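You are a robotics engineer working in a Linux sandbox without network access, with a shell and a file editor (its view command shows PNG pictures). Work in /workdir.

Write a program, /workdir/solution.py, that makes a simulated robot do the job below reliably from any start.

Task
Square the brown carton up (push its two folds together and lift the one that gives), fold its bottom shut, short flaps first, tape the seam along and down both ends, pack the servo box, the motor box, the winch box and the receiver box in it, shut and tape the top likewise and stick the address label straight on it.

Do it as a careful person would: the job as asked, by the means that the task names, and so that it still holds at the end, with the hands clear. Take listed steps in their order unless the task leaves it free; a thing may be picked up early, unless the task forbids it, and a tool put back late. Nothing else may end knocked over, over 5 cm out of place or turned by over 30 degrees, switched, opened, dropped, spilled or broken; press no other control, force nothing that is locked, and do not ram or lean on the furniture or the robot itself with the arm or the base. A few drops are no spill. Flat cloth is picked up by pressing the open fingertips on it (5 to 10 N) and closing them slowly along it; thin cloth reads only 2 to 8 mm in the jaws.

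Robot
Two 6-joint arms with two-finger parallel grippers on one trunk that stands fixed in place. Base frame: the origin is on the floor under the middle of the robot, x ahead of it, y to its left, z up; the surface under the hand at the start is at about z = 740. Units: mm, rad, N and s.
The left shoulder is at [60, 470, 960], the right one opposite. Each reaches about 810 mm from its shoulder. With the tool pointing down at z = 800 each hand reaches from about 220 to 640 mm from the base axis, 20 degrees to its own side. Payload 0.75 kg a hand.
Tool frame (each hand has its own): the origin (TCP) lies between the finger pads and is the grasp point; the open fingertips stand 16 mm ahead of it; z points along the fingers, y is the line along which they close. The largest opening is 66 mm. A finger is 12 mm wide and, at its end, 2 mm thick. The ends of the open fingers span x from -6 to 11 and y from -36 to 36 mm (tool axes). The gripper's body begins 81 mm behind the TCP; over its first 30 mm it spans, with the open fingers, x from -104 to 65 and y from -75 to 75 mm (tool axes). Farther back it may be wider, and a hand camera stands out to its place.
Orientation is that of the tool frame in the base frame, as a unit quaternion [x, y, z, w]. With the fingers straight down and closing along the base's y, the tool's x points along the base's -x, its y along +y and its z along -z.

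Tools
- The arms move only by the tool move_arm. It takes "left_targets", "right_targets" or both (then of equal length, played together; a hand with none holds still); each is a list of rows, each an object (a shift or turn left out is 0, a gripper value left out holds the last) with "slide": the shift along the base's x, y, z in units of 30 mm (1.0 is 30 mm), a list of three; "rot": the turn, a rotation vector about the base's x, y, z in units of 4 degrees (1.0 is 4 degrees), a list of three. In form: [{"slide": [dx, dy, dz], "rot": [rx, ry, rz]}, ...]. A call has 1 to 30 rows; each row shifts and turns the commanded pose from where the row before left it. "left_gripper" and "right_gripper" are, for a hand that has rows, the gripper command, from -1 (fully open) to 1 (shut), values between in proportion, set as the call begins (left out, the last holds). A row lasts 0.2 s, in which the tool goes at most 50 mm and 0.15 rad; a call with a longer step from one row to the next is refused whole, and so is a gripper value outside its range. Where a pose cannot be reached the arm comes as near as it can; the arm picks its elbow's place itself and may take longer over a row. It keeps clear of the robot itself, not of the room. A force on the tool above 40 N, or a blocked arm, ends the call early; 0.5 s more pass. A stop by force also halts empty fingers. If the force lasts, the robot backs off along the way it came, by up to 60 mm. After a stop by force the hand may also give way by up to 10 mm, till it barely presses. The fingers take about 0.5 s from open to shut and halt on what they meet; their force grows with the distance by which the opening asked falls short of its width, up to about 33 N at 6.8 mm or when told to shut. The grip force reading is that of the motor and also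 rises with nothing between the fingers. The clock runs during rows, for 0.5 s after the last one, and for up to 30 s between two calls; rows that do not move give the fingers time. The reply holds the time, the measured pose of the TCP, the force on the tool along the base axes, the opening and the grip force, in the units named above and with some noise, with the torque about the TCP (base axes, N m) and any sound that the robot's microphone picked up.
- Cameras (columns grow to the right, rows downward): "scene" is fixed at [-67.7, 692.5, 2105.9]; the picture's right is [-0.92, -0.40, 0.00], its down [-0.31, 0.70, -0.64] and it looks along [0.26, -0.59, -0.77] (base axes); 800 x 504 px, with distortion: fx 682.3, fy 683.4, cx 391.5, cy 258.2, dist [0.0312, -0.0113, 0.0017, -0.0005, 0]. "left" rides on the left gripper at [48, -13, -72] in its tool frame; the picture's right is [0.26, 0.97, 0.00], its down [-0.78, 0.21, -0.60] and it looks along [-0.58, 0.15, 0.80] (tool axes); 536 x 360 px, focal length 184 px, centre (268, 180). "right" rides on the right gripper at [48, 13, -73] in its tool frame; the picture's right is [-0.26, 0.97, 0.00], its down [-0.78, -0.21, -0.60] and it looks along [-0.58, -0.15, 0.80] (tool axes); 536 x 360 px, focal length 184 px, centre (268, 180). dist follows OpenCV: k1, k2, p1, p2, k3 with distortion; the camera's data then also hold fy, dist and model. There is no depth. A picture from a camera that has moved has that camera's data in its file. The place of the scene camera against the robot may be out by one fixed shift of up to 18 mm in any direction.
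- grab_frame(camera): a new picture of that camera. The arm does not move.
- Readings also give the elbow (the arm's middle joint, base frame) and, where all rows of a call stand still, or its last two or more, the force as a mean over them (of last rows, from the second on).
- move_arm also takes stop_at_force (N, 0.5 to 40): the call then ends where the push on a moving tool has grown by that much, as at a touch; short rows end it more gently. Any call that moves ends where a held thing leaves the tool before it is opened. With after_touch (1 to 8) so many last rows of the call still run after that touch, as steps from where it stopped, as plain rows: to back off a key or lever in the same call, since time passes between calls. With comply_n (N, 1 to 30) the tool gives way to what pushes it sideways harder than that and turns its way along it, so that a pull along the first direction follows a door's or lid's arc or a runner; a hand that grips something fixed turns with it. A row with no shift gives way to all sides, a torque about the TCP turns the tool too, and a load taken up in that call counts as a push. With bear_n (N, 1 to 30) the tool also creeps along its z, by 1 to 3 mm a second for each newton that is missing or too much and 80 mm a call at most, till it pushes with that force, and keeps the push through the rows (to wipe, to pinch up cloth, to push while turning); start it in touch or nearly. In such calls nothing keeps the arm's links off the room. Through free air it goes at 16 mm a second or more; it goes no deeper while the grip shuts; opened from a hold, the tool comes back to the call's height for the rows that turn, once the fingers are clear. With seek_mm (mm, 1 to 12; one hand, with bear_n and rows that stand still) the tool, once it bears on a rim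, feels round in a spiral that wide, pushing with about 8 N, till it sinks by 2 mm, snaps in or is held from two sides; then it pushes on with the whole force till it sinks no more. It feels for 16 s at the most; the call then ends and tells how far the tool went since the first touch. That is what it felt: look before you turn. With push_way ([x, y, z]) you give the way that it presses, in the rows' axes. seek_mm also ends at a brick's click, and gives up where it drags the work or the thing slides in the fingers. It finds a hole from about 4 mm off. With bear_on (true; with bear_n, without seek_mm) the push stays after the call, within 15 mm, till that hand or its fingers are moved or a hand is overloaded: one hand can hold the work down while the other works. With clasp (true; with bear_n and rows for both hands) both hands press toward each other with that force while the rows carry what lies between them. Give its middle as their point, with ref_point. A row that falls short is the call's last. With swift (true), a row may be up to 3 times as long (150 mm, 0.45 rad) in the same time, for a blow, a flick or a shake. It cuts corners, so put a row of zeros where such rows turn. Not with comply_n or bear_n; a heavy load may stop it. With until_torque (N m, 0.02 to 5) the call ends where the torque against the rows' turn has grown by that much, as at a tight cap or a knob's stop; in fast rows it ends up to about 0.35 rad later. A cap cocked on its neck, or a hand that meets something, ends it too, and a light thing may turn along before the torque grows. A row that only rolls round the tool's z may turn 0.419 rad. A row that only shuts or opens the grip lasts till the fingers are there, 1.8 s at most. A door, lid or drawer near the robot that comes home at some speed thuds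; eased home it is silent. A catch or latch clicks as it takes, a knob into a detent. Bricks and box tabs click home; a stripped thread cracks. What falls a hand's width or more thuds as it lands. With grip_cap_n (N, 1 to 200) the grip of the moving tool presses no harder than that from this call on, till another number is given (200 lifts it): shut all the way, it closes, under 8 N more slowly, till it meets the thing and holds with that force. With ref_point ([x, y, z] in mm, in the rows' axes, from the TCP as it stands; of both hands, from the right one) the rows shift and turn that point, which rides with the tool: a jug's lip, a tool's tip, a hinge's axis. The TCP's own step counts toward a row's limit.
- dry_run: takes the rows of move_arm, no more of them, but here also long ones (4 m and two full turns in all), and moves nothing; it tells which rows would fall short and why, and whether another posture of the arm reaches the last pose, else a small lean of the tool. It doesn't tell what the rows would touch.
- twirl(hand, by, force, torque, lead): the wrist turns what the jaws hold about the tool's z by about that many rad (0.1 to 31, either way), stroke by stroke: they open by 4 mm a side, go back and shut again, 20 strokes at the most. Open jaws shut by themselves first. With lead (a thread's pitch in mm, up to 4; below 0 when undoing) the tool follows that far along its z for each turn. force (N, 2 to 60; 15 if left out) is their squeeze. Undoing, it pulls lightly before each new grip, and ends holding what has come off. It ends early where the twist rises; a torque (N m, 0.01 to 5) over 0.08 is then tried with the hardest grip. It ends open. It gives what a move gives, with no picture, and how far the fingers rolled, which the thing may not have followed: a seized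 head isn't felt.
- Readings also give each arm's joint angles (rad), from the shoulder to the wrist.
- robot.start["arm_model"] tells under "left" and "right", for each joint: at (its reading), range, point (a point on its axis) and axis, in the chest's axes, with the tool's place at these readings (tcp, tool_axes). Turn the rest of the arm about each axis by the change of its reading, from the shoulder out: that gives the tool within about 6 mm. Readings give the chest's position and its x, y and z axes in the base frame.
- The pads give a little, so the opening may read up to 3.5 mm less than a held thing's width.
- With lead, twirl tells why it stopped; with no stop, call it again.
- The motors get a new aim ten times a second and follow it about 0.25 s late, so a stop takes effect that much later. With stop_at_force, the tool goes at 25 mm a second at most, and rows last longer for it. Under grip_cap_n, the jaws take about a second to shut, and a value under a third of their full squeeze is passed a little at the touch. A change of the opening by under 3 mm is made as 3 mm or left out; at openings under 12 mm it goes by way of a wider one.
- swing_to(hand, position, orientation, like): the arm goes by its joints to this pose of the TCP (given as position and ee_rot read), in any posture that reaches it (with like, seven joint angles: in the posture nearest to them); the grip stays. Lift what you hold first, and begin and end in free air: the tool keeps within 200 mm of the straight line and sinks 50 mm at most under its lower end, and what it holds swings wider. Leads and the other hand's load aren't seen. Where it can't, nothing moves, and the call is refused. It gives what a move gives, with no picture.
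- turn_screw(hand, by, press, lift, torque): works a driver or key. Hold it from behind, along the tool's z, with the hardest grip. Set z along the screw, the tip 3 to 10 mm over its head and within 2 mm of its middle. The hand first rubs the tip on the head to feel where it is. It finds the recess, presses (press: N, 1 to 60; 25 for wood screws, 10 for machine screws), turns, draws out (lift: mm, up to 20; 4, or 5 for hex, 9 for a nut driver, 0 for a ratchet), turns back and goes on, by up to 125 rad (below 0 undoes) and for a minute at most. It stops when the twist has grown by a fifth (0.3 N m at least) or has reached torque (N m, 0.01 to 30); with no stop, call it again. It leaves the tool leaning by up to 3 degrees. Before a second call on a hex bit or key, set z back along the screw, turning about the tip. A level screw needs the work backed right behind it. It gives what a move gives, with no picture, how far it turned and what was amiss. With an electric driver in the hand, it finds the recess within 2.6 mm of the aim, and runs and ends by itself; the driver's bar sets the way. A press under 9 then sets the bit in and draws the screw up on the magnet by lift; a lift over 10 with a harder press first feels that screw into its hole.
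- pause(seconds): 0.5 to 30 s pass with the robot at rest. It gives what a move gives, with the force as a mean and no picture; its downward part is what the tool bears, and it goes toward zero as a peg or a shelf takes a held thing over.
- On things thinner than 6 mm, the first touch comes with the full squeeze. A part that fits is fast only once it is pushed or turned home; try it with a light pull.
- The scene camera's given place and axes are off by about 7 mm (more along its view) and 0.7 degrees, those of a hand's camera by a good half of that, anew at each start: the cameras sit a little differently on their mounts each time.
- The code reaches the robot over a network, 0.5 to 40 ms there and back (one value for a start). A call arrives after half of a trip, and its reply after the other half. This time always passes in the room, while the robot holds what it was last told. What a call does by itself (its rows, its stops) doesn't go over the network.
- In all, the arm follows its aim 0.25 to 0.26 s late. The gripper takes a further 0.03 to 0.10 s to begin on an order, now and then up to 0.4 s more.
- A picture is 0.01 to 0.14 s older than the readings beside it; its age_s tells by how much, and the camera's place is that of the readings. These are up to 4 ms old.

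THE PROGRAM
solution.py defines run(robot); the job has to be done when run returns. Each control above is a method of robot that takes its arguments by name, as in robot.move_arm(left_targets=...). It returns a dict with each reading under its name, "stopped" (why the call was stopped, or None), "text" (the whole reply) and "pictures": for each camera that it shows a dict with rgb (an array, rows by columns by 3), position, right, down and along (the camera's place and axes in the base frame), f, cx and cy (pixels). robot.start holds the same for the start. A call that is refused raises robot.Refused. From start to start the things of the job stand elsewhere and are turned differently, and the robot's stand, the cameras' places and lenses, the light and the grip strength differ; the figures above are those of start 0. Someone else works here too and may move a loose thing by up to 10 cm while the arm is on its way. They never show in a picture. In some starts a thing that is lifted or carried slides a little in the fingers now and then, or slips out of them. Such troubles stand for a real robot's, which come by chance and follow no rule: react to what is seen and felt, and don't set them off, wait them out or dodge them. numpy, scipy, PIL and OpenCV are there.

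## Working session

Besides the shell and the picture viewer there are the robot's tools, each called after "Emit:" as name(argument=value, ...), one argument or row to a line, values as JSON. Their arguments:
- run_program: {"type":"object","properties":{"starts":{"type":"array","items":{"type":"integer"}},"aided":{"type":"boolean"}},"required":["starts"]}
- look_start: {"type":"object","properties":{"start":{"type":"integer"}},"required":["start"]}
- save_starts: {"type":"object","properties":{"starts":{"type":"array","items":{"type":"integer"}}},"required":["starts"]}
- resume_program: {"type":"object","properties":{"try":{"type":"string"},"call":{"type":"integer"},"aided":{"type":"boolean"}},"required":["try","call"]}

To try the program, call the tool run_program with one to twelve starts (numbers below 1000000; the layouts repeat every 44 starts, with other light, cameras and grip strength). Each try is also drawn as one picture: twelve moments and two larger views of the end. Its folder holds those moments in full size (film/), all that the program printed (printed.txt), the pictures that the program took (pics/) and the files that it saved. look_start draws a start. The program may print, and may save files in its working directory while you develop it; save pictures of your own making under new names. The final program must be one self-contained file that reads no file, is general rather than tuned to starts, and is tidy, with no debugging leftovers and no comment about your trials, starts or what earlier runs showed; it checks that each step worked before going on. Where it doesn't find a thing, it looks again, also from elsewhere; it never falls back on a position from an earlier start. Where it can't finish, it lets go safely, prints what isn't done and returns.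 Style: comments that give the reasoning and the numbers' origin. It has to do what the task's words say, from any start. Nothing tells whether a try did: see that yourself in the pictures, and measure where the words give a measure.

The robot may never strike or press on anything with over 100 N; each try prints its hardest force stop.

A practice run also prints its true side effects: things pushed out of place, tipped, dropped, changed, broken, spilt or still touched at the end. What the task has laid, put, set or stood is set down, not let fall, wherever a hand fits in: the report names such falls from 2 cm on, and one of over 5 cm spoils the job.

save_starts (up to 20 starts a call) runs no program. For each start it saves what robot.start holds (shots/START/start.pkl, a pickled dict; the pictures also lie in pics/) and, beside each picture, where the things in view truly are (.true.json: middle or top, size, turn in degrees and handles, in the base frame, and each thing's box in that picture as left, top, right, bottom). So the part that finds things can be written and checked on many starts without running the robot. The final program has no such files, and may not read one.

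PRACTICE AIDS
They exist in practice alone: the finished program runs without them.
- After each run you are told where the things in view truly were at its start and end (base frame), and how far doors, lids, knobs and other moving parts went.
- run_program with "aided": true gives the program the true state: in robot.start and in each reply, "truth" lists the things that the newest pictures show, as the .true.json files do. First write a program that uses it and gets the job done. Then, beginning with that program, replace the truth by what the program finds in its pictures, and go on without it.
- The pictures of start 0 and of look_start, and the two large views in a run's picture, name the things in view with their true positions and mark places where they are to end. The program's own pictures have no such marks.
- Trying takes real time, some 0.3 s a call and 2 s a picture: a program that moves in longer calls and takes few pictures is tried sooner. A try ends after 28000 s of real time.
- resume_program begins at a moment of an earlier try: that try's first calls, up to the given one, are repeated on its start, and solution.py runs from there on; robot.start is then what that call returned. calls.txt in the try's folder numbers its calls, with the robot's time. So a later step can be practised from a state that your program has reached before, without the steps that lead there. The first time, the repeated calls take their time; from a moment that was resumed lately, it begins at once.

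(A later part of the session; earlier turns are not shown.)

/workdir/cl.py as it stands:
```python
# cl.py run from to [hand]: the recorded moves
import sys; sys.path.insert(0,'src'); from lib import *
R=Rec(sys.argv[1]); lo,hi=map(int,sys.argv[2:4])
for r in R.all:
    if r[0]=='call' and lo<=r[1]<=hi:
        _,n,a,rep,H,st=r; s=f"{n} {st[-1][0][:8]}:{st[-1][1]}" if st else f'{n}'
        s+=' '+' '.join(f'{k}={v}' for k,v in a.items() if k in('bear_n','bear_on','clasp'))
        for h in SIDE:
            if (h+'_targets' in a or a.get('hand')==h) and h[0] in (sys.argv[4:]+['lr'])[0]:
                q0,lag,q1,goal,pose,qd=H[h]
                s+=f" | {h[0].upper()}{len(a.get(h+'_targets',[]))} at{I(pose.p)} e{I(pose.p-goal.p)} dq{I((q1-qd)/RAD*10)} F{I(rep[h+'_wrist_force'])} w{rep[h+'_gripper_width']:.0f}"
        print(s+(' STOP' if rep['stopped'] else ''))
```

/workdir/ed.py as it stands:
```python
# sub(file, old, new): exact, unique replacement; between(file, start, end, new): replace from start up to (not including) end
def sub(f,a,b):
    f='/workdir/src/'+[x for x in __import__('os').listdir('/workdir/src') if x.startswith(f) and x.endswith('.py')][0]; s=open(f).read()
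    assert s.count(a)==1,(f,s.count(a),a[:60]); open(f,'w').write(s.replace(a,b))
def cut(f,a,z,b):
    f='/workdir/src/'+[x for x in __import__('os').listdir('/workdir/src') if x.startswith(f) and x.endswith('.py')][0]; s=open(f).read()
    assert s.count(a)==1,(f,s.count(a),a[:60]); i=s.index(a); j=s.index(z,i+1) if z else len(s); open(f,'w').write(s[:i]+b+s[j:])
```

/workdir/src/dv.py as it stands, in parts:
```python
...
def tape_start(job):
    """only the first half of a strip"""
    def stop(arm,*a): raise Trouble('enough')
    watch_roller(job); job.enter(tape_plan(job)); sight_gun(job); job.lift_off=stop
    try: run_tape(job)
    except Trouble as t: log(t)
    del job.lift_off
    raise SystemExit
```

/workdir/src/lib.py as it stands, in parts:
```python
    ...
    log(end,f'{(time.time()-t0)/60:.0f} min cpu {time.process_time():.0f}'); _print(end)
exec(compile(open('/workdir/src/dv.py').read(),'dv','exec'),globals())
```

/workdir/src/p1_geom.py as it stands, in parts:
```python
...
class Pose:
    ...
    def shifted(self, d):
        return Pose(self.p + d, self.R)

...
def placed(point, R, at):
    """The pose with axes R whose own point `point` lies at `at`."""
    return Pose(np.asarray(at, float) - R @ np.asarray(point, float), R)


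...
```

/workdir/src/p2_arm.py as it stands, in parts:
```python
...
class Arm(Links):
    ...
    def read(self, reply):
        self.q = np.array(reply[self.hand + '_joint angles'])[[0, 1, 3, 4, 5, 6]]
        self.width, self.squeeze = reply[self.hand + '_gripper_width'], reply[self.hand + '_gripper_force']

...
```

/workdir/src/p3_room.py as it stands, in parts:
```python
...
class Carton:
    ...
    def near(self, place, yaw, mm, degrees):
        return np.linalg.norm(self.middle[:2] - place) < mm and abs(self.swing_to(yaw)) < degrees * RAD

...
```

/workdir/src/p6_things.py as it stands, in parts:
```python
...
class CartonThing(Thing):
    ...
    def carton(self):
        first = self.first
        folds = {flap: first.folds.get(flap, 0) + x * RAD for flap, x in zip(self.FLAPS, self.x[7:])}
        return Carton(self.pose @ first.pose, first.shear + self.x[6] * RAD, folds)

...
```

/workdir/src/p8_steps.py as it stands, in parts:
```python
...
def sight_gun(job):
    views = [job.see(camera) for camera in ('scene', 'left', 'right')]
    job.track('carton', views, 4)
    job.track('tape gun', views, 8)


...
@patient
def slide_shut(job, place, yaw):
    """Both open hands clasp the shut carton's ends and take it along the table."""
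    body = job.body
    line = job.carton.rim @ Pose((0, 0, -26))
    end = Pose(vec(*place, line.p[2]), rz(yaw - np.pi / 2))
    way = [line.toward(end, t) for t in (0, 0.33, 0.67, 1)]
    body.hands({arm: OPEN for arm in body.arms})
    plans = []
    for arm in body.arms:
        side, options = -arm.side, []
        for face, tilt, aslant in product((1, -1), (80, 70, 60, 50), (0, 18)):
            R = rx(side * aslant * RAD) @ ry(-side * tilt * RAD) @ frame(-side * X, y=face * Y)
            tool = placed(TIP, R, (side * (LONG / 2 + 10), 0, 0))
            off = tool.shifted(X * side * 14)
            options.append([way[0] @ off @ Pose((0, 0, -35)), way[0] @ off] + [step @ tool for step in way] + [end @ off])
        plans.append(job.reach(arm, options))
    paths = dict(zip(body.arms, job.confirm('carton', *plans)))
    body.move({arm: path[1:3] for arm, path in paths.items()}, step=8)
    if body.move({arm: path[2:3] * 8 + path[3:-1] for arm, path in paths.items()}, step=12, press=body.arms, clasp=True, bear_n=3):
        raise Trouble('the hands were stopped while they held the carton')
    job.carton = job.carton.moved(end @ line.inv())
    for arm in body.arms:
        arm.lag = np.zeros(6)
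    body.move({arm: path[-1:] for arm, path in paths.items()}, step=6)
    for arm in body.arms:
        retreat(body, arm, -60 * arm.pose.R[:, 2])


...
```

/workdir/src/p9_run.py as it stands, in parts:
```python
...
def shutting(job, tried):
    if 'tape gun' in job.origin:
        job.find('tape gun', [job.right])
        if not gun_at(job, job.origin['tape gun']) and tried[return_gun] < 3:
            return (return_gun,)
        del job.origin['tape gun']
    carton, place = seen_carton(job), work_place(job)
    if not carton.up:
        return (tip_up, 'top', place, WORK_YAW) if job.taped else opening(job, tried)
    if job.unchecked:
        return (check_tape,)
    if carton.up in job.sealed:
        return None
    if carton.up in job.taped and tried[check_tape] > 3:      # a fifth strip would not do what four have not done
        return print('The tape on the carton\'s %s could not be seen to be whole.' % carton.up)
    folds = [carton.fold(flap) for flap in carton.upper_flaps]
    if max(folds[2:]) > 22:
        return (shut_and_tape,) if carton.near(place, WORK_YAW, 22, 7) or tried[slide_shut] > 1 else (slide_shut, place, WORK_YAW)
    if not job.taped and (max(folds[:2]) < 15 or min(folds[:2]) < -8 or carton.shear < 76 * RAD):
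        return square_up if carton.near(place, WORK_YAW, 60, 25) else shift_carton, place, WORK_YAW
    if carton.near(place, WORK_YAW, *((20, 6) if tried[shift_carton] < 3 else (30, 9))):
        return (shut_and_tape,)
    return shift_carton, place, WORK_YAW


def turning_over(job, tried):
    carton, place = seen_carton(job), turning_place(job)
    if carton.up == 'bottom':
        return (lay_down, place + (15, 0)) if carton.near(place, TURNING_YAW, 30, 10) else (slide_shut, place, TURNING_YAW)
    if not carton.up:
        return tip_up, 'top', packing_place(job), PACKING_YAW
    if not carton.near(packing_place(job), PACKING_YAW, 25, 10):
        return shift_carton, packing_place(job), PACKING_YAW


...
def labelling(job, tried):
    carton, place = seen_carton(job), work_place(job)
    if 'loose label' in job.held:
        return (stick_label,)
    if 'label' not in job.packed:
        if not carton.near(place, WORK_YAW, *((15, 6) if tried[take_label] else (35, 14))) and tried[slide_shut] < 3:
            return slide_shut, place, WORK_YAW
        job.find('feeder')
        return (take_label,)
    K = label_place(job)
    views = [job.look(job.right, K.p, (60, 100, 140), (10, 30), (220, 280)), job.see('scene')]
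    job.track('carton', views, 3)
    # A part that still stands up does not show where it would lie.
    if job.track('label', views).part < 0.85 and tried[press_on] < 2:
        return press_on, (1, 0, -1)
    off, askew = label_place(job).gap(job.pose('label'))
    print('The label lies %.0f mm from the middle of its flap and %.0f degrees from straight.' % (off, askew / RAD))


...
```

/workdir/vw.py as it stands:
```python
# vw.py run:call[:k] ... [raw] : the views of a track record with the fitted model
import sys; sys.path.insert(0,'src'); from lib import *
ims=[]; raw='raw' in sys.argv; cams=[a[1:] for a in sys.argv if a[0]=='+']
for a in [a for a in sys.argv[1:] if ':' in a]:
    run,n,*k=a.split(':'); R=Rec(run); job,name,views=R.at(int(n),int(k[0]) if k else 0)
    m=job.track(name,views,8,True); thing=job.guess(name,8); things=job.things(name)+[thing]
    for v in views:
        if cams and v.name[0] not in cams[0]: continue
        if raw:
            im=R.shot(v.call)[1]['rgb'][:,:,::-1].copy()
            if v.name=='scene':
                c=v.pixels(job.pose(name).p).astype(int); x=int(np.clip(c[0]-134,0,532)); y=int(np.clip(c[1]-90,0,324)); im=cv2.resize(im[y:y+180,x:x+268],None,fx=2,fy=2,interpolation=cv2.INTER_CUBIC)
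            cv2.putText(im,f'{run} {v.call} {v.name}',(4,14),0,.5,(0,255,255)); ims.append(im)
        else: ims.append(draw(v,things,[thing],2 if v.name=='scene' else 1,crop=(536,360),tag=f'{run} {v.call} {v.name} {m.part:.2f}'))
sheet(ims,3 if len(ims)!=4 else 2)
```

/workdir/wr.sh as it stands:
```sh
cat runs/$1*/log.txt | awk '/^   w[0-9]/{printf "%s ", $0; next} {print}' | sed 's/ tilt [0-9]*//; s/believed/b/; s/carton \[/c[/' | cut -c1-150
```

```bash
cd /workdir && python3 - <<'EOF'
s=open('src/dv.py').read()
s=s.replace("sight_gun(job); job.lift_off=stop","sight_gun(job); Job.lift_off=stop").replace("    del job.lift_off\n","")
open('src/dv.py','w').write(s)
EOF
python3 cl.py 122_start61 921 935 | cut -c1-200; python3 vw.py 122/61:935
```

```text
922 slide_sh:776  | L3 at[373,-45,941] e[0,-1,0] dq[0,3,-5,3,2,0] F[10,-13,-1] w66
923 slide_sh:776  | R3 at[432,-378,947] e[1,0,2] dq[0,0,-5,-1,4,0] F[12,2,1] w66
924 slide_sh:776  | R1 at[431,-378,945] e[0,0,0] dq[0,0,-1,-1,0,-1] F[11,0,0] w66
928 slide_sh:778  | L7 at[381,-79,914] e[0,1,0] dq[-1,-1,3,3,-2,-5] F[-10,13,-1] w66 | R7 at[435,-352,913] e[0,-2,0] dq[-4,-1,2,3,-2,-3] F[11,-1,0] w66
929 slide_sh:779 clasp=True bear_n=3 | L14 at[434,-75,912] e[3,-2,-2] dq[0,12,-21,-12,12,13] F[-14,18,-1] w66 | R14 at[472,-346,912] e[-1,1,-2] dq[4,-1,3,-9,-5,7] F[-9,-6,0] w66
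930 slide_sh:784  | L3 at[428,-63,903] e[-1,-3,-10] dq[3,13,-5,1,-3,1] F[13,-16,-1] w66 | R3 at[476,-354,910] e[1,6,-3] dq[7,10,-7,1,3,7] F[-9,0,-1] w66
931 slide_sh:786  | L5 at[423,-25,950] e[1,0,0] dq[-2,0,2,9,-3,-7] F[11,-12,-1] w66
932 slide_sh:786  | R5 at[466,-377,958] e[2,1,-5] dq[1,9,-1,2,-3,-1] F[-1,0,-6] w66
```

Emit:
resume_program(
  try="122_start61",
  call=304,
  aided=true,
)

```text
start 61: the program ran to its end; ended at 596 s after 79 calls; force stops 0; side effects: post carton back bottom is still touched; post carton front bottom is still touched; post gun is still touched; picture: runs/125_start61/film.png
truly, at the start (base frame, mm): brown carton middle [465.0, -215.0, 742.0], turned -79.0 degrees; servo box middle [389.0, 111.0, 765.0], turned -93.0 degrees; brown carton inside top [421.0, -224.0, 828.0], turned -79.0 degrees; motor box middle [384.0, 11.0, 769.0], turned -93.0 degrees; winch box middle [483.0, 107.0, 767.0], turned -93.0 degrees; receiver box middle [478.0, 7.0, 761.0], turned -93.0 degrees; address label middle [619.0, 32.0, 815.0], turned -90.0 degrees; goods board middle [434.0, 59.0, 744.0], turned -93.0 degrees; brown carton left bottom flap middle [370.0, -198.0, 749.0], turned to 0.0 degrees (shut 90.0, open 0.0); brown carton front bottom flap middle [373.0, -233.0, 742.0], turned to 0.0 degrees (shut 90.0, open 0.0); brown carton left wall middle [458.0, -181.0, 749.0], turned to 2.0 degrees (shut 90.0, open 0.0); label feeder middle [645.0, 32.0, 777.0], turned -90.0 degrees; brown carton back bottom flap middle [406.0, -400.0, 752.0], turned to 0.0 degrees (shut 90.0, open 0.0); brown carton left top flap middle [546.0, -163.0, 749.0], turned to 0.0 degrees (shut 90.0, open 0.0); brown carton front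 top flap middle [557.0, -197.0, 742.0], turned to 0.0 degrees (shut 90.0, open 0.0); brown carton back wall middle [498.0, -382.0, 752.0], turned to 178.0 degrees (shut 90.0, open 0.0)
truly, at the end (base frame, mm): brown carton middle [363.0, -270.0, 876.0], turned -38.0 degrees; servo box middle [389.0, 111.0, 765.0], turned -93.0 degrees; brown carton inside top [416.0, -202.0, 921.0], turned -38.0 degrees; motor box middle [382.0, 22.0, 769.0], turned -98.0 degrees; winch box middle [483.0, 107.0, 767.0], turned -93.0 degrees; brown carton left bottom flap middle [356.0, -155.0, 923.0], turned to 90.0 degrees (shut 90.0, open 0.0); brown carton left wall middle [323.0, -128.0, 876.0], turned to 88.6 degrees (shut 90.0, open 0.0); red tape gun middle [426.0, -221.0, 1086.0], turned -6.0 degrees; brown carton front bottom flap middle [389.0, -236.0, 927.0], turned to 90.3 degrees (shut 90.0, open 0.0); brown carton back bottom flap middle [447.0, -170.0, 927.0], turned to 90.3 degrees (shut 90.0, open 0.0); brown carton back wall middle [473.0, -137.0, 876.0], turned to 91.4 degrees (shut 90.0, open 0.0); brown carton left top flap middle [323.0, -128.0, 786.0], turned to 0.0 degrees (shut 90.0, open 0.0); brown carton right bottom flap middle [480.0, -252.0, 923.0], turned to 90.0 degrees (shut 90.0, open 0.0); brown carton front top flap middle [362.0, -271.0, 783.0], turned to -1.4 degrees (shut 90.0, open 0.0); brown carton right wall middle [514.0, -279.0, 876.0], turned to 88.6 degrees (shut 90.0, open 0.0); brown carton right top flap middle [514.0, -279.0, 786.0], turned to -0.0 degrees (shut 90.0, open 0.0)
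truly, parts that move: brown carton left bottom flap turns from 90 (shut) to 0 (open) degrees: 0 at the start, 0 to 90 on the way, 90 at the end; brown carton front bottom flap turns from 90 (shut) to 0 (open) degrees: 0 at the start, 0 to 90.3 on the way, 90.3 at the end; brown carton left wall turns from 90 (shut) to 0 (open) degrees: 2 at the start, 2 to 88.7 on the way, 88.6 at the end; brown carton back bottom flap turns from 90 (shut) to 0 (open) degrees: 0 at the start, 0 to 90.3 on the way, 90.3 at the end; brown carton left top flap turns from 90 (shut) to 0 (open) degrees: 0 at the start, 0 to 0 on the way, 0 at the end; brown carton front top flap turns from 90 (shut) to 0 (open) degrees: 0 at the start, -1.5 to 0 on the way, -1.4 at the end; brown carton back wall turns from 90 (shut) to 0 (open) degrees: 178 at the start, 91.3 to 178 on the way, 91.4 at the end; brown carton right bottom flap turns from 90 (shut) to 0 (open) degrees: 90 at the start, 90 to 90 on the way, 90 at the end
```

```bash
cd /workdir && bash wr.sh 125 | head -40
```

```text
  308 track carton slr 162/97%/1.8 b[417,-200,876] y52 W89 fb86 lb91 bb86 rb84 | err[-1,1,-1] y0 W0 
  308 track gun slr 124/91%/2.6 [650,-383,935] y141 held[48,-17,-9][0,11,0] | err[3,-3,0] y1
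308 t553 run_tape
   w21.8 F [12,8,-12] line [637] 311 b [144,-1,-77] 130 true [138,0,-78] 130 side -1 c[1,0,1] 0
   w21.8 F [2,2,-12] line [637] 314 b [146,-1,-68] 128 true [141,1,-67] 128 side 1 c[1,0,1] 0
   w21.8 F [-1,-2,-10] line [637] 317 b [150,1,-65] 128 true [145,2,-65] 128 side 1 c[1,0,1] 0
   w21.8 F [12,8,-12] line [637] 320 b [141,1,-67] 128 true [135,1,-67] 128 side 1 c[1,0,1] 0
   w24.6 F [16,5,-11] line [641] 323 b [116,-2,-32] 138 true [136,-6,-69] 126 side 3 c[0,-1,1] -0
   w25.5 F [16,5,-12] line [641] 326 b [110,1,-33] 139 true [136,-3,-77] 124 side 2 c[0,-1,1] -0
   w25.7 F [5,0,-13] line [641] 329 b [107,0,-6] 139 true [136,-1,-52] 123 side 2 c[-2,-1,3] -0
   >>330 heard: rip
   w25.7 F [5,0,-12] line [641] 332 b [105,0,24] 139 true [135,-1,-23] 123 side 1 c[-3,-1,3] -0
   w25.7 F [3,-1,-12] line [641] 335 b [104,0,44] 139 true [133,-1,-2] 124 side 2 c[-3,-1,4] -0
   w22.0 F [-11,-7,-3] line [643] 338 b [133,1,27] 126 true [129,7,17] 125 side 4 c[1,0,1] -0
   w22.0 F [1,1,0] line [643] 341 b [145,-1,10] 125 true [139,2,2] 124 side 3 c[1,0,1] -0
   w21.8 F [12,8,-9] line [643] 344 b [139,0,26] 117 true [135,2,18] 116 side 2 c[1,0,1] -0
   w21.8 F [10,6,-8] line [643] 347 b [138,0,27] 116 true [136,3,18] 115 side 3 c[1,0,1] -0
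   w21.8 F [10,9,-6] line [646] 350 b [102,1,36] 86 true [101,3,28] 86 side 4 c[1,0,1] -0
   w21.8 F [4,2,-1] line [646] 353 b [105,-1,30] 85 true [104,2,23] 85 side 4 c[1,0,1] -0
   w21.8 F [-5,-8,-4] line [646] 356 b [106,1,28] 86 true [105,2,21] 85 side 3 c[1,0,1] -0
   w21.8 F [-8,-7,-4] line [646] 359 b [104,0,23] 86 true [102,3,17] 86 side 4 c[1,0,1] -0
  362 track carton slr 146/99%/2.1 b[417,-199,876] y52 W90 fb85 lb91 bb84 rb84 | err[-1,1,-1] y0 W1 
  362 track gun slr 94/97%/2.6 [533,-289,1089] y-13 held[53,-17,-8][0,9,0] | err[1,-2,1] y-3
   w21.8 F [0,2,-11] line [648] 365 b [108,2,15] 86 true [103,3,14] 87 side 0 c[2,0,1] 0
   w21.8 F [10,9,-6] line [648] 368 b [109,0,23] 86 true [106,0,21] 85 side 1 c[2,0,1] 0
   w21.8 F [8,8,-5] line [648] 371 b [104,0,20] 86 true [100,1,20] 86 side 1 c[2,0,1] 0
   >>372 heard: rip
   w21.8 F [0,0,5] line [650] 374 b [106,2,16] 86 true [100,-1,14] 86 side 2 c[2,0,1] 0
   >>375 heard: rip
   w21.8 F [9,5,6] line [650] 377 b [71,3,16] 84 true [66,-5,14] 85 side 4 c[2,0,1] 0
   >>378 heard: rip
   w21.8 F [8,7,7] line [656] 380 b [26,2,16] 84 true [22,-7,14] 84 side 5 c[2,0,1] 0
   >>381 heard: rip
   w21.8 F [7,6,7] line [656] 383 b [-16,0,16] 85 true [-21,-9,14] 85 side 5 c[2,0,1] 0
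  !!383 run_tape: Trouble('enough') line [659]
enough
```

View /workdir/v/a.png

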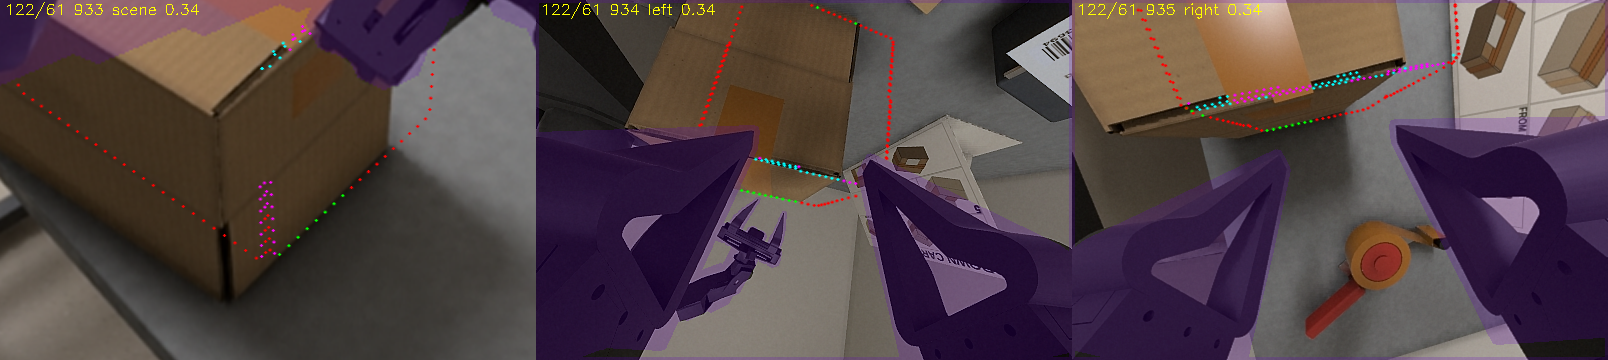

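```bash
cd /workdir && python3 - <<'EOF'
from ed import *
sub('p8', '''def slide_shut(job, place, yaw):
    """Both open hands clasp the shut carton's ends and take it along the table."""''', '''def slide_shut(job, place, yaw, tries):
    """Both open hands clasp the shut carton's ends and take it along the table.

    The joints' friction may pass for the clasp's force, so each further try begins closer and presses harder.
    """''')
sub('p8', "tool = placed(TIP, R, (side * (LONG / 2 + 10), 0, 0))\n            off = tool.shifted(X * side * 14)",
          "tool, off = (placed(TIP, R, (side * (LONG / 2 + gap), 0, 0)) for gap in (max(0, 6 - 4 * tries), 24))")
sub('p8', "clasp=True, bear_n=3):", "clasp=True, bear_n=min(4 + 3 * tries, 10)):")
sub('p9', """        return (shut_and_tape,) if carton.near(place, WORK_YAW, 22, 7) or tried[slide_shut] > 1 else (slide_shut, place, WORK_YAW)
    if not job.taped and (max(folds[:2]) < 15 or min(folds[:2]) < -8 or carton.shear < 76 * RAD):""",
"""        there = carton.near(place, WORK_YAW, 22, 7) or tried[slide_shut] > 1
        return (shut_and_tape,) if there else (slide_shut, place, WORK_YAW, tried[slide_shut])
    if not job.taped and (not tried[square_up] or max(folds[:2]) < 15 or min(folds[:2]) < -8 or carton.shear < 76 * RAD):""")
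sub('p9', """        return (lay_down, place + (15, 0)) if carton.near(place, TURNING_YAW, 30, 10) else (slide_shut, place, TURNING_YAW)
""", """        there = carton.near(place, TURNING_YAW, 30, 10) or tried[slide_shut] > 2 + 2 * tried[lay_down]
        return (lay_down, place + (15, 0)) if there else (slide_shut, place, TURNING_YAW, tried[slide_shut])
""")
sub('p9', "            return slide_shut, place, WORK_YAW\n", "            return slide_shut, place, WORK_YAW, tried[slide_shut]\n")
EOF
python3 lg.py 122/51 556 640 -a | cut -c1-190 | head -70; python3 cl.py 122_start51 570 600 | cut -c1-170
```

```text
##### 122_start51
 560 winch sl 55/84%/2.7 [368,-52,759] y1 | err[0,-2,1] y1
560 pack_box winch box
 567 winch slr 97/94%/1.9 [367,-51,759] y1 | err[-1,-1,1] y1
     right room 4 (-14, 22, 180) slack 185 q5 1.1
 580 slr 304/12%/3.6! t[426,-320,794] y76 W89 rt7 | err[16,99,3] y12 W0 T[ 1. 0. -0.2]
 583 slr 302/16%/3.7! t[426,-320,794] y76 W89 rt7 | err[16,99,4] y12 W0 T[ 1. 0. -0.2]
 583 hunt slr found t[404,-434,794] y58 W88 rt6 | err[-6,-15,4] y-6 W0 T[ 1. 0. -0.2]
 583 slr 222/82%/2.3 t[405,-435,794] y58 W88 bt4 rt6 | err[-5,-15,4] y-6 W0 T[ 1. 0. -0.2]
583 put_box_back winch box
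 592 winch slr 76/71%/4.0! [367,-57,793] y1 held[-4,0,28] | err[0,4,16] y1
>>598 stopped in row 1 (right hand): the force on the tool passed its limit at 40 N (the readings are L[0,-1,1] R[-2,-2,2]
!!598 put_box_back: Trouble('the right hand was stopped or lost its hold') line [910, 919]
Once more, as the right hand was stopped or lost its hold.
599 put_box_back winch box
  !!599 put_box_back: Trouble('the right arm cannot reach its place') line [909]
600 put_box_back winch box
  !!600 put_box_back: Trouble('the right arm cannot reach its place') line [909]
601 put_box_back winch box
  !!601 put_box_back: Trouble('the right arm cannot reach its place') line [909]
 606 winch sr 54/65%/6.6! [344,-528,1031] y-102 held[-5,0,25] | err[-1,1,12] y-0
 606 winch sr 53/62%/7.1! [343,-528,1032] y-102 held[-5,0,24] | err[-2,1,13] y-0
 606 winch sr 55/60%/7.2! [343,-528,1032] y-102 held[-5,0,24] | err[-2,1,13] y-0
 606 winch sr 55/60%/7.2! [343,-528,1032] y-102 held[-5,0,24] | err[-2,1,13] y-0
606 pack_box winch box; 606 put_box_back winch box
  !!606 put_box_back: Trouble('the right arm cannot reach its place') line [909]
Once more, as the right arm cannot reach its place.
607 put_box_back winch box
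  !!607 put_box_back: Trouble('the right arm cannot reach its place') line [909]
608 put_box_back winch box
  !!608 put_box_back: Trouble('the right arm cannot reach its place') line [909]
609 put_box_back winch box
  !!609 put_box_back: Trouble('the right arm cannot reach its place') line [909]
 613 winch sr 51/65%/6.7! [352,-525,1023] y-101 held[-5,1,23] | err[-2,0,15] y-0
 613 winch sr 51/65%/6.8! [352,-525,1024] y-101 held[-4,1,23] | err[-2,0,16] y-0
 613 winch sr 51/65%/6.7! [352,-525,1024] y-101 held[-4,1,22] | err[-2,0,16] y-0
 613 winch sr 51/65%/6.7! [352,-525,1024] y-101 held[-4,1,22] | err[-2,0,16] y-0
613 pack_box winch box; 613 put_box_back winch box
  !!613 put_box_back: Trouble('the right arm cannot reach its place') line [909]
Once more, as the right arm cannot reach its place.
614 put_box_back winch box
  !!614 put_box_back: Trouble('the right arm cannot reach its place') line [909]
615 put_box_back winch box
  !!615 put_box_back: Trouble('the right arm cannot reach its place') line [909]
616 put_box_back winch box
  !!616 put_box_back: Trouble('the right arm cannot reach its place') line [909]
 620 winch sr 52/63%/6.8! [349,-527,1027] y-102 held[-5,1,23] | err[-3,1,15] y0
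 620 winch sr 53/62%/6.9! [350,-527,1027] y-102 held[-5,1,23] | err[-2,1,15] y0
 620 winch sr 53/62%/6.9! [350,-527,1027] y-102 held[-5,0,23] | err[-2,1,15] y0
 620 winch sr 53/62%/6.9! [350,-527,1027] y-102 held[-5,0,23] | err[-2,1,15] y0
620 pack_box winch box; 620 put_box_back winch box
  !!620 put_box_back: Trouble('the right arm cannot reach its place') line [909]
Once more, as the right arm cannot reach its place.
621 put_box_back winch box
  !!621 put_box_back: Trouble('the right arm cannot reach its place') line [909]
622 put_box_back winch box
  !!622 put_box_back: Trouble('the right arm cannot reach its place') line [909]
623 put_box_back winch box
  !!623 put_box_back: Trouble('the right arm cannot reach its place') line [909]
 627 winch sr 53/62%/6.8! [349,-527,1026] y-102 held[-5,0,23] | err[-2,1,15] y-0
 627 winch sr 52/63%/6.7! [349,-527,1026] y-102 held[-5,0,23] | err[-2,1,15] y-0
 627 winch sr 52/63%/6.7! [349,-527,1026] y-102 held[-5,0,23] | err[-2,1,15] y-0
 627 winch sr 52/63%/6.7! [349,-527,1026] y-102 held[-5,0,23] | err[-2,1,15] y-0
627 pack_box winch box; 627 put_box_back winch box
  !!627 put_box_back: Trouble('the right arm cannot reach its place') line [909]
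Once more, as the right arm cannot reach its place.
628 put_box_back winch box
  !!628 put_box_back: Trouble('the right arm cannot reach its place') line [909]
629 put_box_back winch box
  !!629 put_box_back: Trouble('the right arm cannot reach its place') line [909]
570 carry_bo:939  | R6 at[367,-50,815] e[0,0,-3] dq[-1,2,0,2,-4,-1] F[1,-2,-7] w45
571 carry_bo:939  | R1 at[368,-50,821] e[1,1,3] dq[0,-3,0,-1,-1,-1] F[8,14,-5] w47
572 carry_bo:939  | R1 at[368,-51,822] e[1,0,4] dq[-1,-4,1,0,1,1] F[7,10,8] w45
573 carry_bo:939  | R1 at[367,-50,821] e[0,1,3] dq[0,-4,2,-1,-1,1] F[9,15,12] w45
574 carry_bo:939  | R1 at[368,-50,822] e[1,1,4] dq[0,-4,1,-1,-1,-1] F[-3,-2,9] w45
575 carry_bo:940  | R14 at[442,-325,998] e[0,-1,-8] dq[3,-1,20,-15,-23,18] F[10,8,4] w45
576 carry_bo:940  | R1 at[441,-327,1001] e[-2,-3,-5] dq[-1,-1,12,-5,-8,-5] F[-4,0,-5] w45
577 carry_bo:940  | R1 at[442,-325,1005] e[-1,-1,-1] dq[-1,1,-1,2,4,-4] F[-9,-5,-4] w45
584 put_box_:909  | R14 at[365,-52,821] e[-2,-2,3] dq[-1,-11,16,5,-7,6] F[-11,-18,2] w45
585 put_box_:909  | R1 at[366,-50,821] e[-1,1,3] dq[2,-6,6,0,-3,2] F[-11,-18,6] w45
586 put_box_:909  | R1 at[366,-48,821] e[-1,3,2] dq[3,6,-16,0,12,-1] F[-13,-18,7] w45
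587 put_box_:909  | R1 at[366,-48,821] e[-2,3,2] dq[3,2,-9,1,5,1] F[9,18,5] w45
588 put_box_:909  | R1 at[366,-48,822] e[-1,3,4] dq[3,-4,0,1,-3,-1] F[8,20,5] w45
589 put_box_:909  | R1 at[366,-50,820] e[-1,1,2] dq[2,-3,2,-1,-1,-2] F[-12,-12,15] w45
593 set_box_:918  | R1 at[368,-50,821] e[1,1,10] dq[0,-9,-3,-1,6,0] F[-8,-4,25] w45
594 set_box_:918  | R1 at[368,-47,819] e[1,4,9] dq[0,-6,-8,2,4,1] F[-12,-8,28] w45
595 set_box_:918  | R1 at[368,-47,816] e[1,4,5] dq[0,-5,-4,1,-3,1] F[-1,12,32] w46
596 set_box_:918  | R1 at[370,-50,815] e[2,1,5] dq[-1,-4,-3,-2,0,0] F[-14,-9,34] w45
597 set_box_:918  | R1 at[369,-51,814] e[2,0,3] dq[-1,-4,0,-4,0,0] F[-8,-6,35] w45
598 set_box_:919  | R1 at[369,-51,814] e[2,0,5] dq[0,-3,-4,-5,5,-1] F[-2,-2,2] w45 STOP
599  | R8 at[367,-54,931] e[-1,-2,-4] dq[1,0,10,-1,-1,-1] F[14,20,2] w45
600  | R9 at[364,-55,1061] e[-2,1,10] dq[2,6,-31,-1,16,-3] F[0,0,-7] w45
```

```bash
cd /workdir && python3 lg.py 122/60 590 1000 | cut -c1-170 | head -120
```

```text
##### 122_start60
590 put_gun_back
 592 gun sr 170/72%/2.3! [217,-47,1185] y-26 held[55,-16,-6][0,4,3] | err[0,-2,2] y-3
     right room 0 (74, 72, -76) slack 300 q5 -1.5
 599 gun slr 124/75%/2.5! [422,-440,978] y-32 held[52,-17,-15][0,12,2] | err[-2,0,1] y-1
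     right room 0 (82, 74, -72) slack 281 q5 -1.6
612 check_tape
 623 hunt receiver slr found [348,164,771] y-12 | err[-2,1,10] y-11
== 623 stage 3
626 slide_shut [371,-106]; 641 lay_down [386,-106]; 674 tip_up top [336,-201]
== 690 stage 4
 692 servo sr 41/68%/3.3! [286,249,765] y-4 | err[-2,0,0] y0
 692 hunt servo sr found [288,250,773] y-8 | err[1,0,8] y-4
 692 servo sr 36/94%/3.6 [288,250,773] y-7 | err[1,0,8] y-3
692 pack_box servo box
 699 servo sl 65/68%/2.4! [289,249,773] y-6 | err[2,-1,8] y-2
  !!703 pack_box: Trouble('the servo box is not in the jaws') line [958, 936]
Once more, as the servo box is not in the jaws.
 708 servo s 26/100%/4.1! [293,248,773] y-5 | err[1,0,8] y-1
 710 servo sr 48/81%/3.3 [293,249,773] y-4 | err[1,0,8] y-0
710 pack_box servo box
 715 servo sl 64/61%/2.4! [294,247,773] y-4 | err[2,-2,8] y-0
  !!717 pack_box: Trouble('the servo box is not in the jaws') line [958, 936]
Once more, as the servo box is not in the jaws.
 722 servo s 26/100%/4.0! [295,247,773] y-5 | err[1,0,8] y0
 724 servo sr 45/84%/3.2 [295,247,773] y-4 | err[0,0,8] y1
724 pack_box servo box
 732 hunt servo sl found [293,246,765] y-5 | err[-1,-1,0] y-0
 752 servo s 19/84%/4.8! [275,-7,753] y0 | err[3,-1,-3] y-0
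 754 servo sr 19/84%/4.8! [276,-8,753] y0 | err[4,-2,-3] y-0
757 pack_box servo box
 781 servo sl 22/82%/4.8! [275,-54,764] y0 | err[0,3,8] y0
 783 servo slr 22/86%/4.7! [275,-53,764] y1 | err[1,3,8] y1
 786 servo slrl 44/93%/2.9 [275,-55,764] y0 | err[0,2,8] y0
786 pack_box servo box
 790 servo sl 58/66%/2.3! [276,-56,764] y0 | err[2,0,8] y0
 796 servo sl 43/86%/4.3! [270,51,809] y0 held[-3,0,8] | err[0,-1,4] y-0
 805 servo sl 24/79%/4.8! [274,48,760] y1 | err[1,1,4] y0
807 pack_box servo box
== 841 stage 5
844 pack_box motor box
     left room 3 (87, 18, 0) slack 162 q5 1.2
 862 motor s 10/70%/5.4! [278,0,760] y1 | err[7,0,0] y1
 862 hunt motor s no
 864 motor sr 13/54%/5.2! [278,0,760] y1 | err[7,0,0] y1
 864 hunt motor sr no
 867 motor srl 37/65%/3.4! [276,-1,760] y0 | err[4,0,0] y0
 867 hunt motor srl found [272,1,762] y-1 | err[0,1,2] y-1
867 pack_box motor box
     right room 3 (89, 24, 0) slack 161 q5 0.6
     right room 5 (175, 24, 0) slack 130 q5 1.7
 882 motor sr 66/92%/3.0 [321,-206,973] y-12 held[3,0,8] | err[1,0,0] y81
 892 motor slr 39/95%/2.9 [290,-197,771] y7 | err[4,0,4] y-79
== 895 stage 6
897 pack_box winch box; 918 pack_box winch box
== 949 stage 7
 952 receiver slr 35/26%/4.9! [348,164,771] y-12 | err[-2,1,10] y-11
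 952 hunt receiver slr found [348,162,761] y-5 | err[-2,-1,0] y-4
 952 receiver slr 34/82%/3.0 [348,162,761] y-4 | err[-2,-1,0] y-3
952 pack_box receiver box; 972 pack_box receiver box
 1000 receiver slr 39/100%/3.0 [291,-198,805] y-95 | err[0,0,6] y1
```

```bash
cd /workdir && python3 cl.py 122_start51 561 570 | cut -c1-170; python3 vw.py 122/51:592; cp v/a.png v/b.png; python3 vw.py 122/51:580; python3 -c "
import cv2,numpy as np
a,b=cv2.imread('v/a.png'),cv2.imread('v/b.png'); w=max(a.shape[1],b.shape[1])
cv2.imwrite('v/a.png',np.vstack([np.pad(x,((0,0),(0,w-x.shape[1]),(0,0))) for x in (a,b)]))"
```

```text
561 pack_box:949  | L3 at[341,127,928] e[-2,5,-6] dq[-2,2,2,-18,4,15] F[4,-4,-5] w66
562 carry_bo:933  | R22 at[368,-49,821] e[1,3,3] dq[1,10,-26,1,16,-2] F[-11,-19,2] w66
563 carry_bo:933  | R1 at[367,-53,811] e[-1,-1,-7] dq[1,10,-4,0,1,-2] F[13,21,-3] w66
564 carry_bo:933  | R1 at[367,-52,817] e[0,0,-2] dq[1,3,-3,0,1,-1] F[9,16,-4] w66
568 carry_bo:934  | R6 at[367,-52,764] e[0,-1,1] dq[-1,-6,9,2,-4,1] F[-6,-11,3] w66
569 carry_bo:935  | R3 at[366,-52,763] e[-1,-1,0] dq[0,-5,9,1,-4,3] F[-10,-17,4] w45
570 carry_bo:939  | R6 at[367,-50,815] e[0,0,-3] dq[-1,2,0,2,-4,-1] F[1,-2,-7] w45
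```

View /workdir/v/a.png

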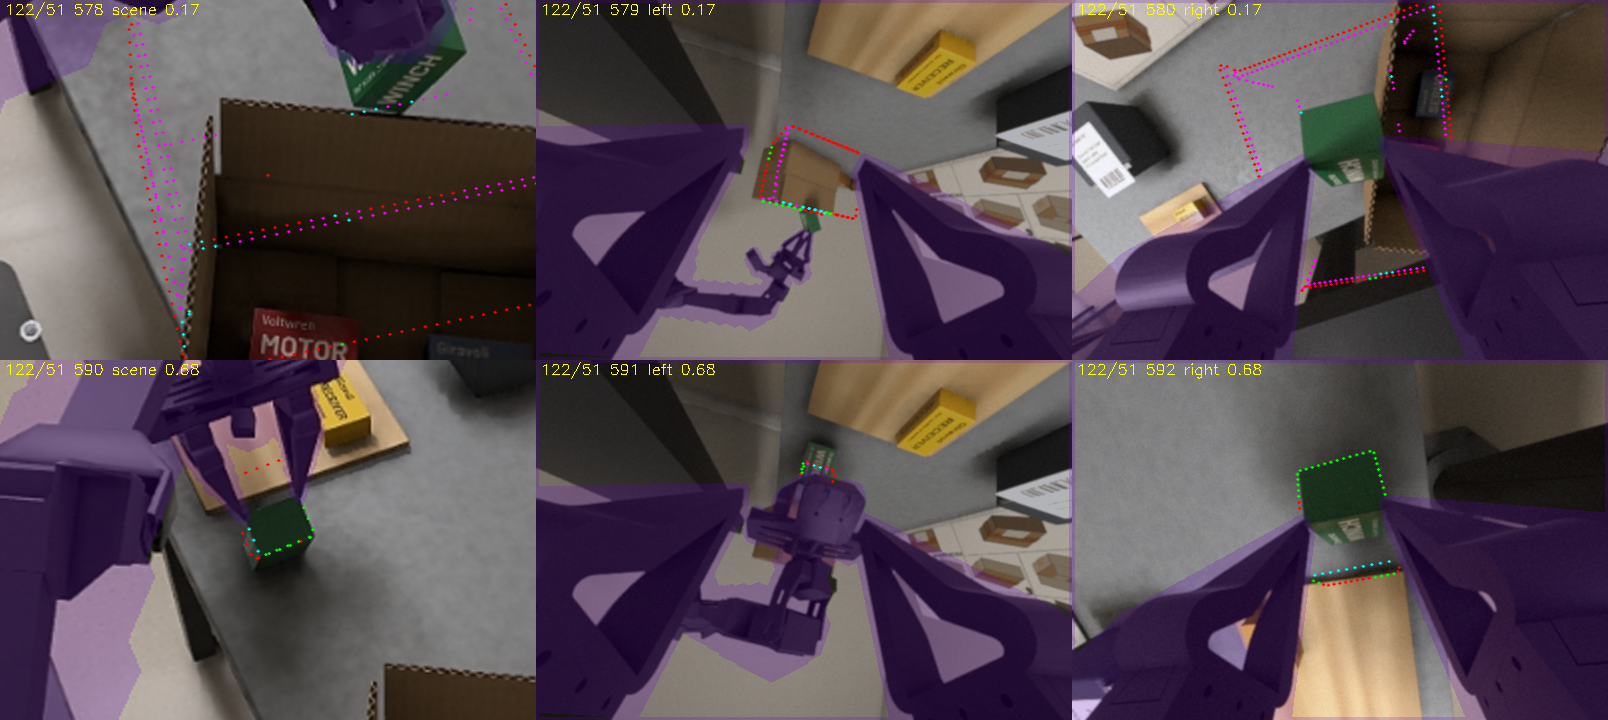

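```bash
cd /workdir && sed -n 1,201p src/p4_plan.py; sed -n 1,40p src/p3_room.py; grep -n "SIZES = " -A4 src/p6_things.py; grep -n "def likeliest" -A22 src/p*.py | cut -d- -f3- ; grep -n "class Match" -A32 src/p5_eye.py
```

```text
# ---------------------------------------------------------------- finding a way

def between(poses, step=25.0):
    """The poses with more of them put in between."""
    out = [poses[0]]
    for a, b in zip(poses, poses[1:]):
        d, angle = a.gap(b)
        n = int(np.ceil(max(1, d / step, angle * 200 / step)))
        out += [a.toward(b, (i + 1) / n) for i in range(n)]
    return out


STAND = span(Pose(), (-400, -700, 600), (175, 700, 820))
GUARDED = Blocks([span(Pose(), (-400, -700, 600), (176, 700, 835))])


def off_guard(arm, q):
    """How clear the hand is of the zone round the stand in which the robot halts it, as dry_run tells.

    That goes by the readings, and takes hold from 2 mm before; the halt is silent, so it counts double.
    """
    balls = hand_balls(round(arm.width))
    return 2 * (GUARDED.clearance(np.column_stack([arm.told.forward(q - arm.offset)(balls[:, :3]), balls[:, 3]])) - 4)


class Space:
    """How clear an arm's postures are of the things, the table and the other arm."""

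    def __init__(self, body, arm, blocks):
        self.arm, self.other = arm, body.other(arm).balls()
        self.blocks = Blocks(list(blocks) + [span(Pose(), (-400, -1200, 600), (1400, 1200, TABLE)), STAND]
                             + [span(a.shoulder, (-100, -75, -250), (60, 75, -70)) for a in body.arms])

    def room(self, q):
        balls = self.arm.balls(q)
        return min(self.blocks.clearance(balls), apart(balls, self.other) - 10, off_guard(self.arm, q))

    def free(self, a, b, need):
        """Whether the straight way in the joints keeps the clearance that `need` asks for."""
        n = int(np.abs(b - a) @ REACH / 18) + 2
        steps = (a + t * (b - a) for t in np.random.default_rng(0).permutation(np.linspace(0, 1, n)))
        return all(self.room(q) >= need(q) for q in steps)

    def handy(self, q, like):
        """Whether rows of tool poses can lead through a posture: wrist and elbow bent, and the wrist off the shoulder's axis."""
        out = np.hypot(*self.arm.shoulder.local(self.arm.chain(q)[2])[:2])
        return joint_room(q) > 0.1 and q[4] * np.sign(like[4]) > 0.25 and q[2] > 0.6 and out > 130 and q[1] + q[2] > 0

    def way(self, a, b, margin):
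        """Postures from a to b, from two random trees. Near ends that are tight themselves the margin is eased."""
        ends = [(q, self.room(q) - 1.5) for q in (a, b)]

        def need(q):
            return min([margin] + [r + 0.04 * max(0, np.abs(q - e) @ REACH - 60) for e, r in ends])

        if self.free(a, b, need):
            return [a, b]
        rng = np.random.default_rng(1)
        trees = [[a]], [[b]]
        for k in range(4000):
            mine, theirs = trees[k % 2], trees[1 - k % 2]
            aim = mine[rng.integers(len(mine))][-1]
            if k % 3 == 0 or k < 12:      # most ways out lead up, or back along the fingers
                here = self.arm.forward(aim)
                aim = self.arm.follow(here.shifted(Z * rng.uniform(20, 120) - here.R[:, 2] * rng.uniform(0, 60)), aim)
            else:
                aim = aim + rng.normal(size=6) * rng.choice([25, 60, 130]) / REACH
            near, meet = (min(tree, key=lambda branch: np.abs(branch[-1] - aim) @ REACH) for tree in (mine, theirs))
            if self.handy(aim, a) and self.free(near[-1], aim, need):
                mine.append(near + [aim])
                if self.free(aim, meet[-1], need):
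                    path = (mine[-1] + meet[::-1])[::1 if k % 2 else -1]
                    return self.shortened(self.shortened(path, need)[::-1], need)
        raise Trouble('the %s arm finds no free way' % self.arm.hand)

    def shortened(self, path, need):
        path = [a + t * (b - a) for a, b in zip(path, path[1:]) for t in (0, 0.33, 0.67)] + path[-1:]
        kept = [0]
        while kept[-1] < len(path) - 1:
            i = kept[-1]
            kept.append(next(j for j in range(len(path) - 1, i, -1) if j == i + 1 or self.free(path[i], path[j], need)))
        return [path[i] for i in kept]

    def gate(self, a, b, margin):
        """A posture between a and b with room to swing the wrist through straight."""
        level = a[4] / (a[4] - b[4])
        for aside, lift, stretch in product((0, 0.35, 0.8), (0, 0.25, 0.5, 0.8), (0, 0.4)):
            for t in sorted(np.linspace(0, 1, 7), key=lambda t: abs(t - level)):
                ends = [a + t * (b - a) - vec(aside, lift, stretch, 0, 0, 0) for _ in range(2)]
                ends[0][4], ends[1][4] = 0.35 * np.sign(a[4]), 0.35 * np.sign(b[4])
                if self.handy(ends[0], a) and self.arm.forward(ends[0]).p[0] > 180 and self.free(*ends, lambda q: margin + 10):
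                    return ends[0]
        raise Trouble('the %s arm has no room to turn its wrist over' % self.arm.hand)


# About how far the hand's parts go, in mm, for a radian of each joint.
REACH = vec(550, 550, 450, 180, 250, 110)


def swing(body, arm, way, step=35.0):
    """Moves the arm through these postures, straight in its joints."""
    track = []
    for a, b in zip(way, way[1:]):
        poses = [arm.forward(a + t * (b - a)) for t in np.linspace(0, 1, 9)]
        d, angle = np.max([p.gap(n) for p, n in zip(poses, poses[1:])], axis=0) * 8
        n = int(np.ceil(max(1, d / step, angle * 280 / step, np.abs(b - a).max() * 250 / step)))
        track += [a + (b - a) * (i + 1) / n for i in range(n)]
    if body.play({arm: track + track[-1:]}):
        raise Trouble('the %s arm met something on its way' % arm.hand)


def retreat(body, arm, *shifts, step=18.0):
    """Takes the fingertips away by these steps, rising over the stand. A wrist that would come straight or to a stop is kept stiff."""
    way = [arm.joints]
    for shift in shifts:
        n = int(np.linalg.norm(shift) / 20) + 1
        for _ in range(n):
            before = way[-1]
            aim = arm.forward(before).shifted(shift / n)
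            aim = next((aim.shifted(Z * up) for up in range(0, 60, 5) if off_guard(arm, arm.follow(aim.shifted(Z * up), before)) > 4), aim)
            q = arm.follow(aim, before)
            if (q[4] * np.sign(before[4]) < min(0.3, abs(before[4])) or joint_room(q) < min(0.08, joint_room(before))
                    or arm.slack(aim) < 8):
                q = before.copy()
                for _ in range(5):
                    J = arm.jacobian(q)[:3]
                    q[:3] += np.linalg.solve(J @ J.T + 900 * np.eye(3), J @ (aim(TIP) - arm.forward(q)(TIP)))
            way.append(q)
    swing(body, arm, way, step + 3)


def travel(body, arm, goal, blocks, margin=22.0, within=None, step=35.0):
    """Takes the arm round the things to a posture, or to a pose in the nearest posture."""
    if isinstance(goal, Pose):
        choice = arm.postures(goal)
        if not choice:
            raise Trouble('the %s arm cannot reach its place' % arm.hand)
        goal = min(choice, key=lambda q: np.abs(q - arm.joints) @ REACH)
    space = Space(body, arm, blocks)
    if arm.joints[4] * goal[4] < 0:
        swing(body, arm, space.way(arm.joints, space.gate(arm.joints, goal, margin), margin), step)
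        body.turn_wrist_over(arm)
    swing(body, arm, space.way(arm.joints, goal, margin), step)
    if within:
        end = arm.forward(goal)
        if max(np.multiply(arm.pose.gap(end), (1, 150))) > within:
            body.go(arm, end, within=within)


Plan = namedtuple('Plan', 'arm path posture room')


def choose(body, arm, options, blocks, work=(), beyond=(), enough=15.0, step=30.0):
    """The best of several lists of poses, with the posture to begin it in and its clearance.

    `blocks` must be kept clear of all along; `work` is what the fingers are meant to touch, so only
    the rest of the hand must keep clear of it, and only in the first two poses. Poses `beyond`
    the path's end need only be within reach.
    """
    space = Space(body, arm, blocks)
    work = Blocks(work) if work else None
    best = None
    for poses in options:
        for q in arm.postures(poses[0]):
            dense = between(poses, step)
            track = arm.traced(q, dense)
            if not track or not arm.traced(track[-1], between([poses[-1], *beyond], step)):
                continue
            # Soft joints track badly at full stretch, next to a stop and with a straight wrist.
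            score = -np.abs(q - arm.joints) @ REACH / 700
            score -= max(0, 35 - min(arm.slack(p) for p in poses)) / 4
            score -= max(0, 0.3 - min(joint_room(t) for t in track)) * 25
            score -= max(0, 0.4 - min(abs(t[4]) for t in track)) * 50
            room = enough
            for k, t in enumerate(track):
                if best and score + room < best[0]:
                    break
                balls = arm.balls(t)
                body_balls = balls[balls[:, 3] > 6]
                room = min(room, space.blocks.clearance(body_balls), apart(balls, space.other) - 5, off_guard(arm, t))
                if work and k <= len(between(poses[:2], step)) - 1:
                    room = min(room, work.clearance(balls[balls[:, 3] > 11.5]))
            if not best or score + room > best[0]:
                best = score + room, Plan(arm, poses, q, room)
    if not best:
        raise Trouble('the %s arm has no posture for its next step' % arm.hand)
    return best[1]


def possible(plan, cases):
    """What `plan` gives for those cases that it can deal with."""
    found = []
    for case in cases:
        try:
            found.append(plan(case))
        except Trouble as trouble:
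            last = trouble
    if not found:
        raise last
    return found

# ---------------------------------------------------------------- what is in the way

class Block:
    """A box: pose of its middle and its half sizes."""

    def __init__(self, pose, size):
        self.pose, self.half = pose, np.asarray(size, float) / 2

    @property
    def height(self):
        return 2 * np.abs(self.pose.R[2]) @ self.half

    @property
    def bottom(self):
        return self.pose.p[2] - self.height / 2

    def under(self, point):
        return np.all(np.abs(self.pose.local(vec(*point[:2], self.pose.p[2]))) < self.half)


def span(pose, low, high):
    """The block between two corners given in `pose`."""
    low, high = np.asarray(low, float), np.asarray(high, float)
    return Block(pose @ Pose((low + high) / 2), np.abs(high - low))


class Blocks:
    """Many blocks, asked at once."""

    def __init__(self, blocks):
        self.R = np.array([b.pose.R for b in blocks])
        self.p = np.array([b.pose.p @ b.pose.R for b in blocks])[:, None]
        self.half = np.array([b.half for b in blocks])[:, None]

    def clearance(self, balls):
        d = np.abs(balls[:, :3] @ self.R - self.p) - self.half
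        return (np.sqrt((np.maximum(d, 0) ** 2).sum(-1)) + np.minimum(d.max(-1), 0) - balls[:, 3]).min()


21:SIZES = {'servo box': (48, 66, 32), 'motor box': (44, 68, 40), 'winch box': (46, 64, 36), 'receiver box': (44, 60, 24),
22-         'board': (190, 200, 9), 'label': (114, 76, 0.5)}
23-SHAPES = {name: [centred(SIZES[name], paint)] for name, paint in {**GOODS, 'board': 'wood', 'label': 'white'}.items()}
24-# The feeder, in the frame of the label that lies on it.
25-SHAPES['feeder'] = SHAPES['label'] + [cuboid((-23.5, -60, -75), (85, 60, -1), 'dark')]
src/p5_eye.py:326:def likeliest(views, others, candidates, widths=(8, 4, 2, 1.2), enough=0.9):
    """Fits the candidates in turn till one matches well; gives the best match, and its thing."""
    fits = []
    for thing in candidates:
        fits.append((fit(views, others + [thing], [thing], widths)[0], thing))
        if fits[-1][0].score > enough:
            break
    return max(fits, key=lambda found: found[0].support)


def patch(x, y, step):
    """Shifts along the table, up to x and y either way."""
    return np.array([(u, v, 0) for u in np.arange(-(x // step), x // step + 1) for v in np.arange(-(y // step), y // step + 1)]) * step
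236:class Match(namedtuple('Match', 'shown part doubt support')):
237-    """How many points of a thing's colour edges should show, what part of them does, by about how many mm
238-    (a degree counts as one) its pose may be off, and by how many points all its edges speak for it."""
239-
240-    @property
241-    def score(self):
242-        return self.part * self.shown / (self.shown + 10)
243-
244-    @property
245-    def sure(self):
246-        return self.part > 0.75 and self.shown > 20 and self.doubt < 4
247-
248-    @property
249-    def refuted(self):
250-        return self.shown > 25 and self.part < 0.6
251-
252-
253-def fit(views, things, sought, widths=(8, 4, 2, 1.2)):
254-    """Moves the sought things and the views' unknowns till the edges match, looking ever less far for them."""
255-    unknowns = list({id(u): u for u in [*sought, *(u for view in views for u in view.unknowns)]}.values())
256-    free = [(u, k) for u in unknowns for k in np.flatnonzero(u.spread)]
257-    columns = {id(u): [j for j, (owner, _) in enumerate(free) if owner is u] for u in unknowns}
258-    prior = np.array([u.spread[k] ** -2 for u, k in free])
259-    for width in widths:
260-        edges = [Edges(view, things, sought, int(2 * width + 2)) for view in views]
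261-        for _ in range(4):
262-            normal, pull = np.diag(prior), -prior * [u.x[k] for u, k in free]
263-            R, p = stacked(things)
264-            moved = [pair for thing in sought for pair in thing.varied(lambda: stacked(things))]
265-            for edge in edges:
266-                view, camera = edge.view, edge.view.camera()
267-                place = edge.place(R, p, camera)
268-                miss, trust = edge.match(place, width)
```

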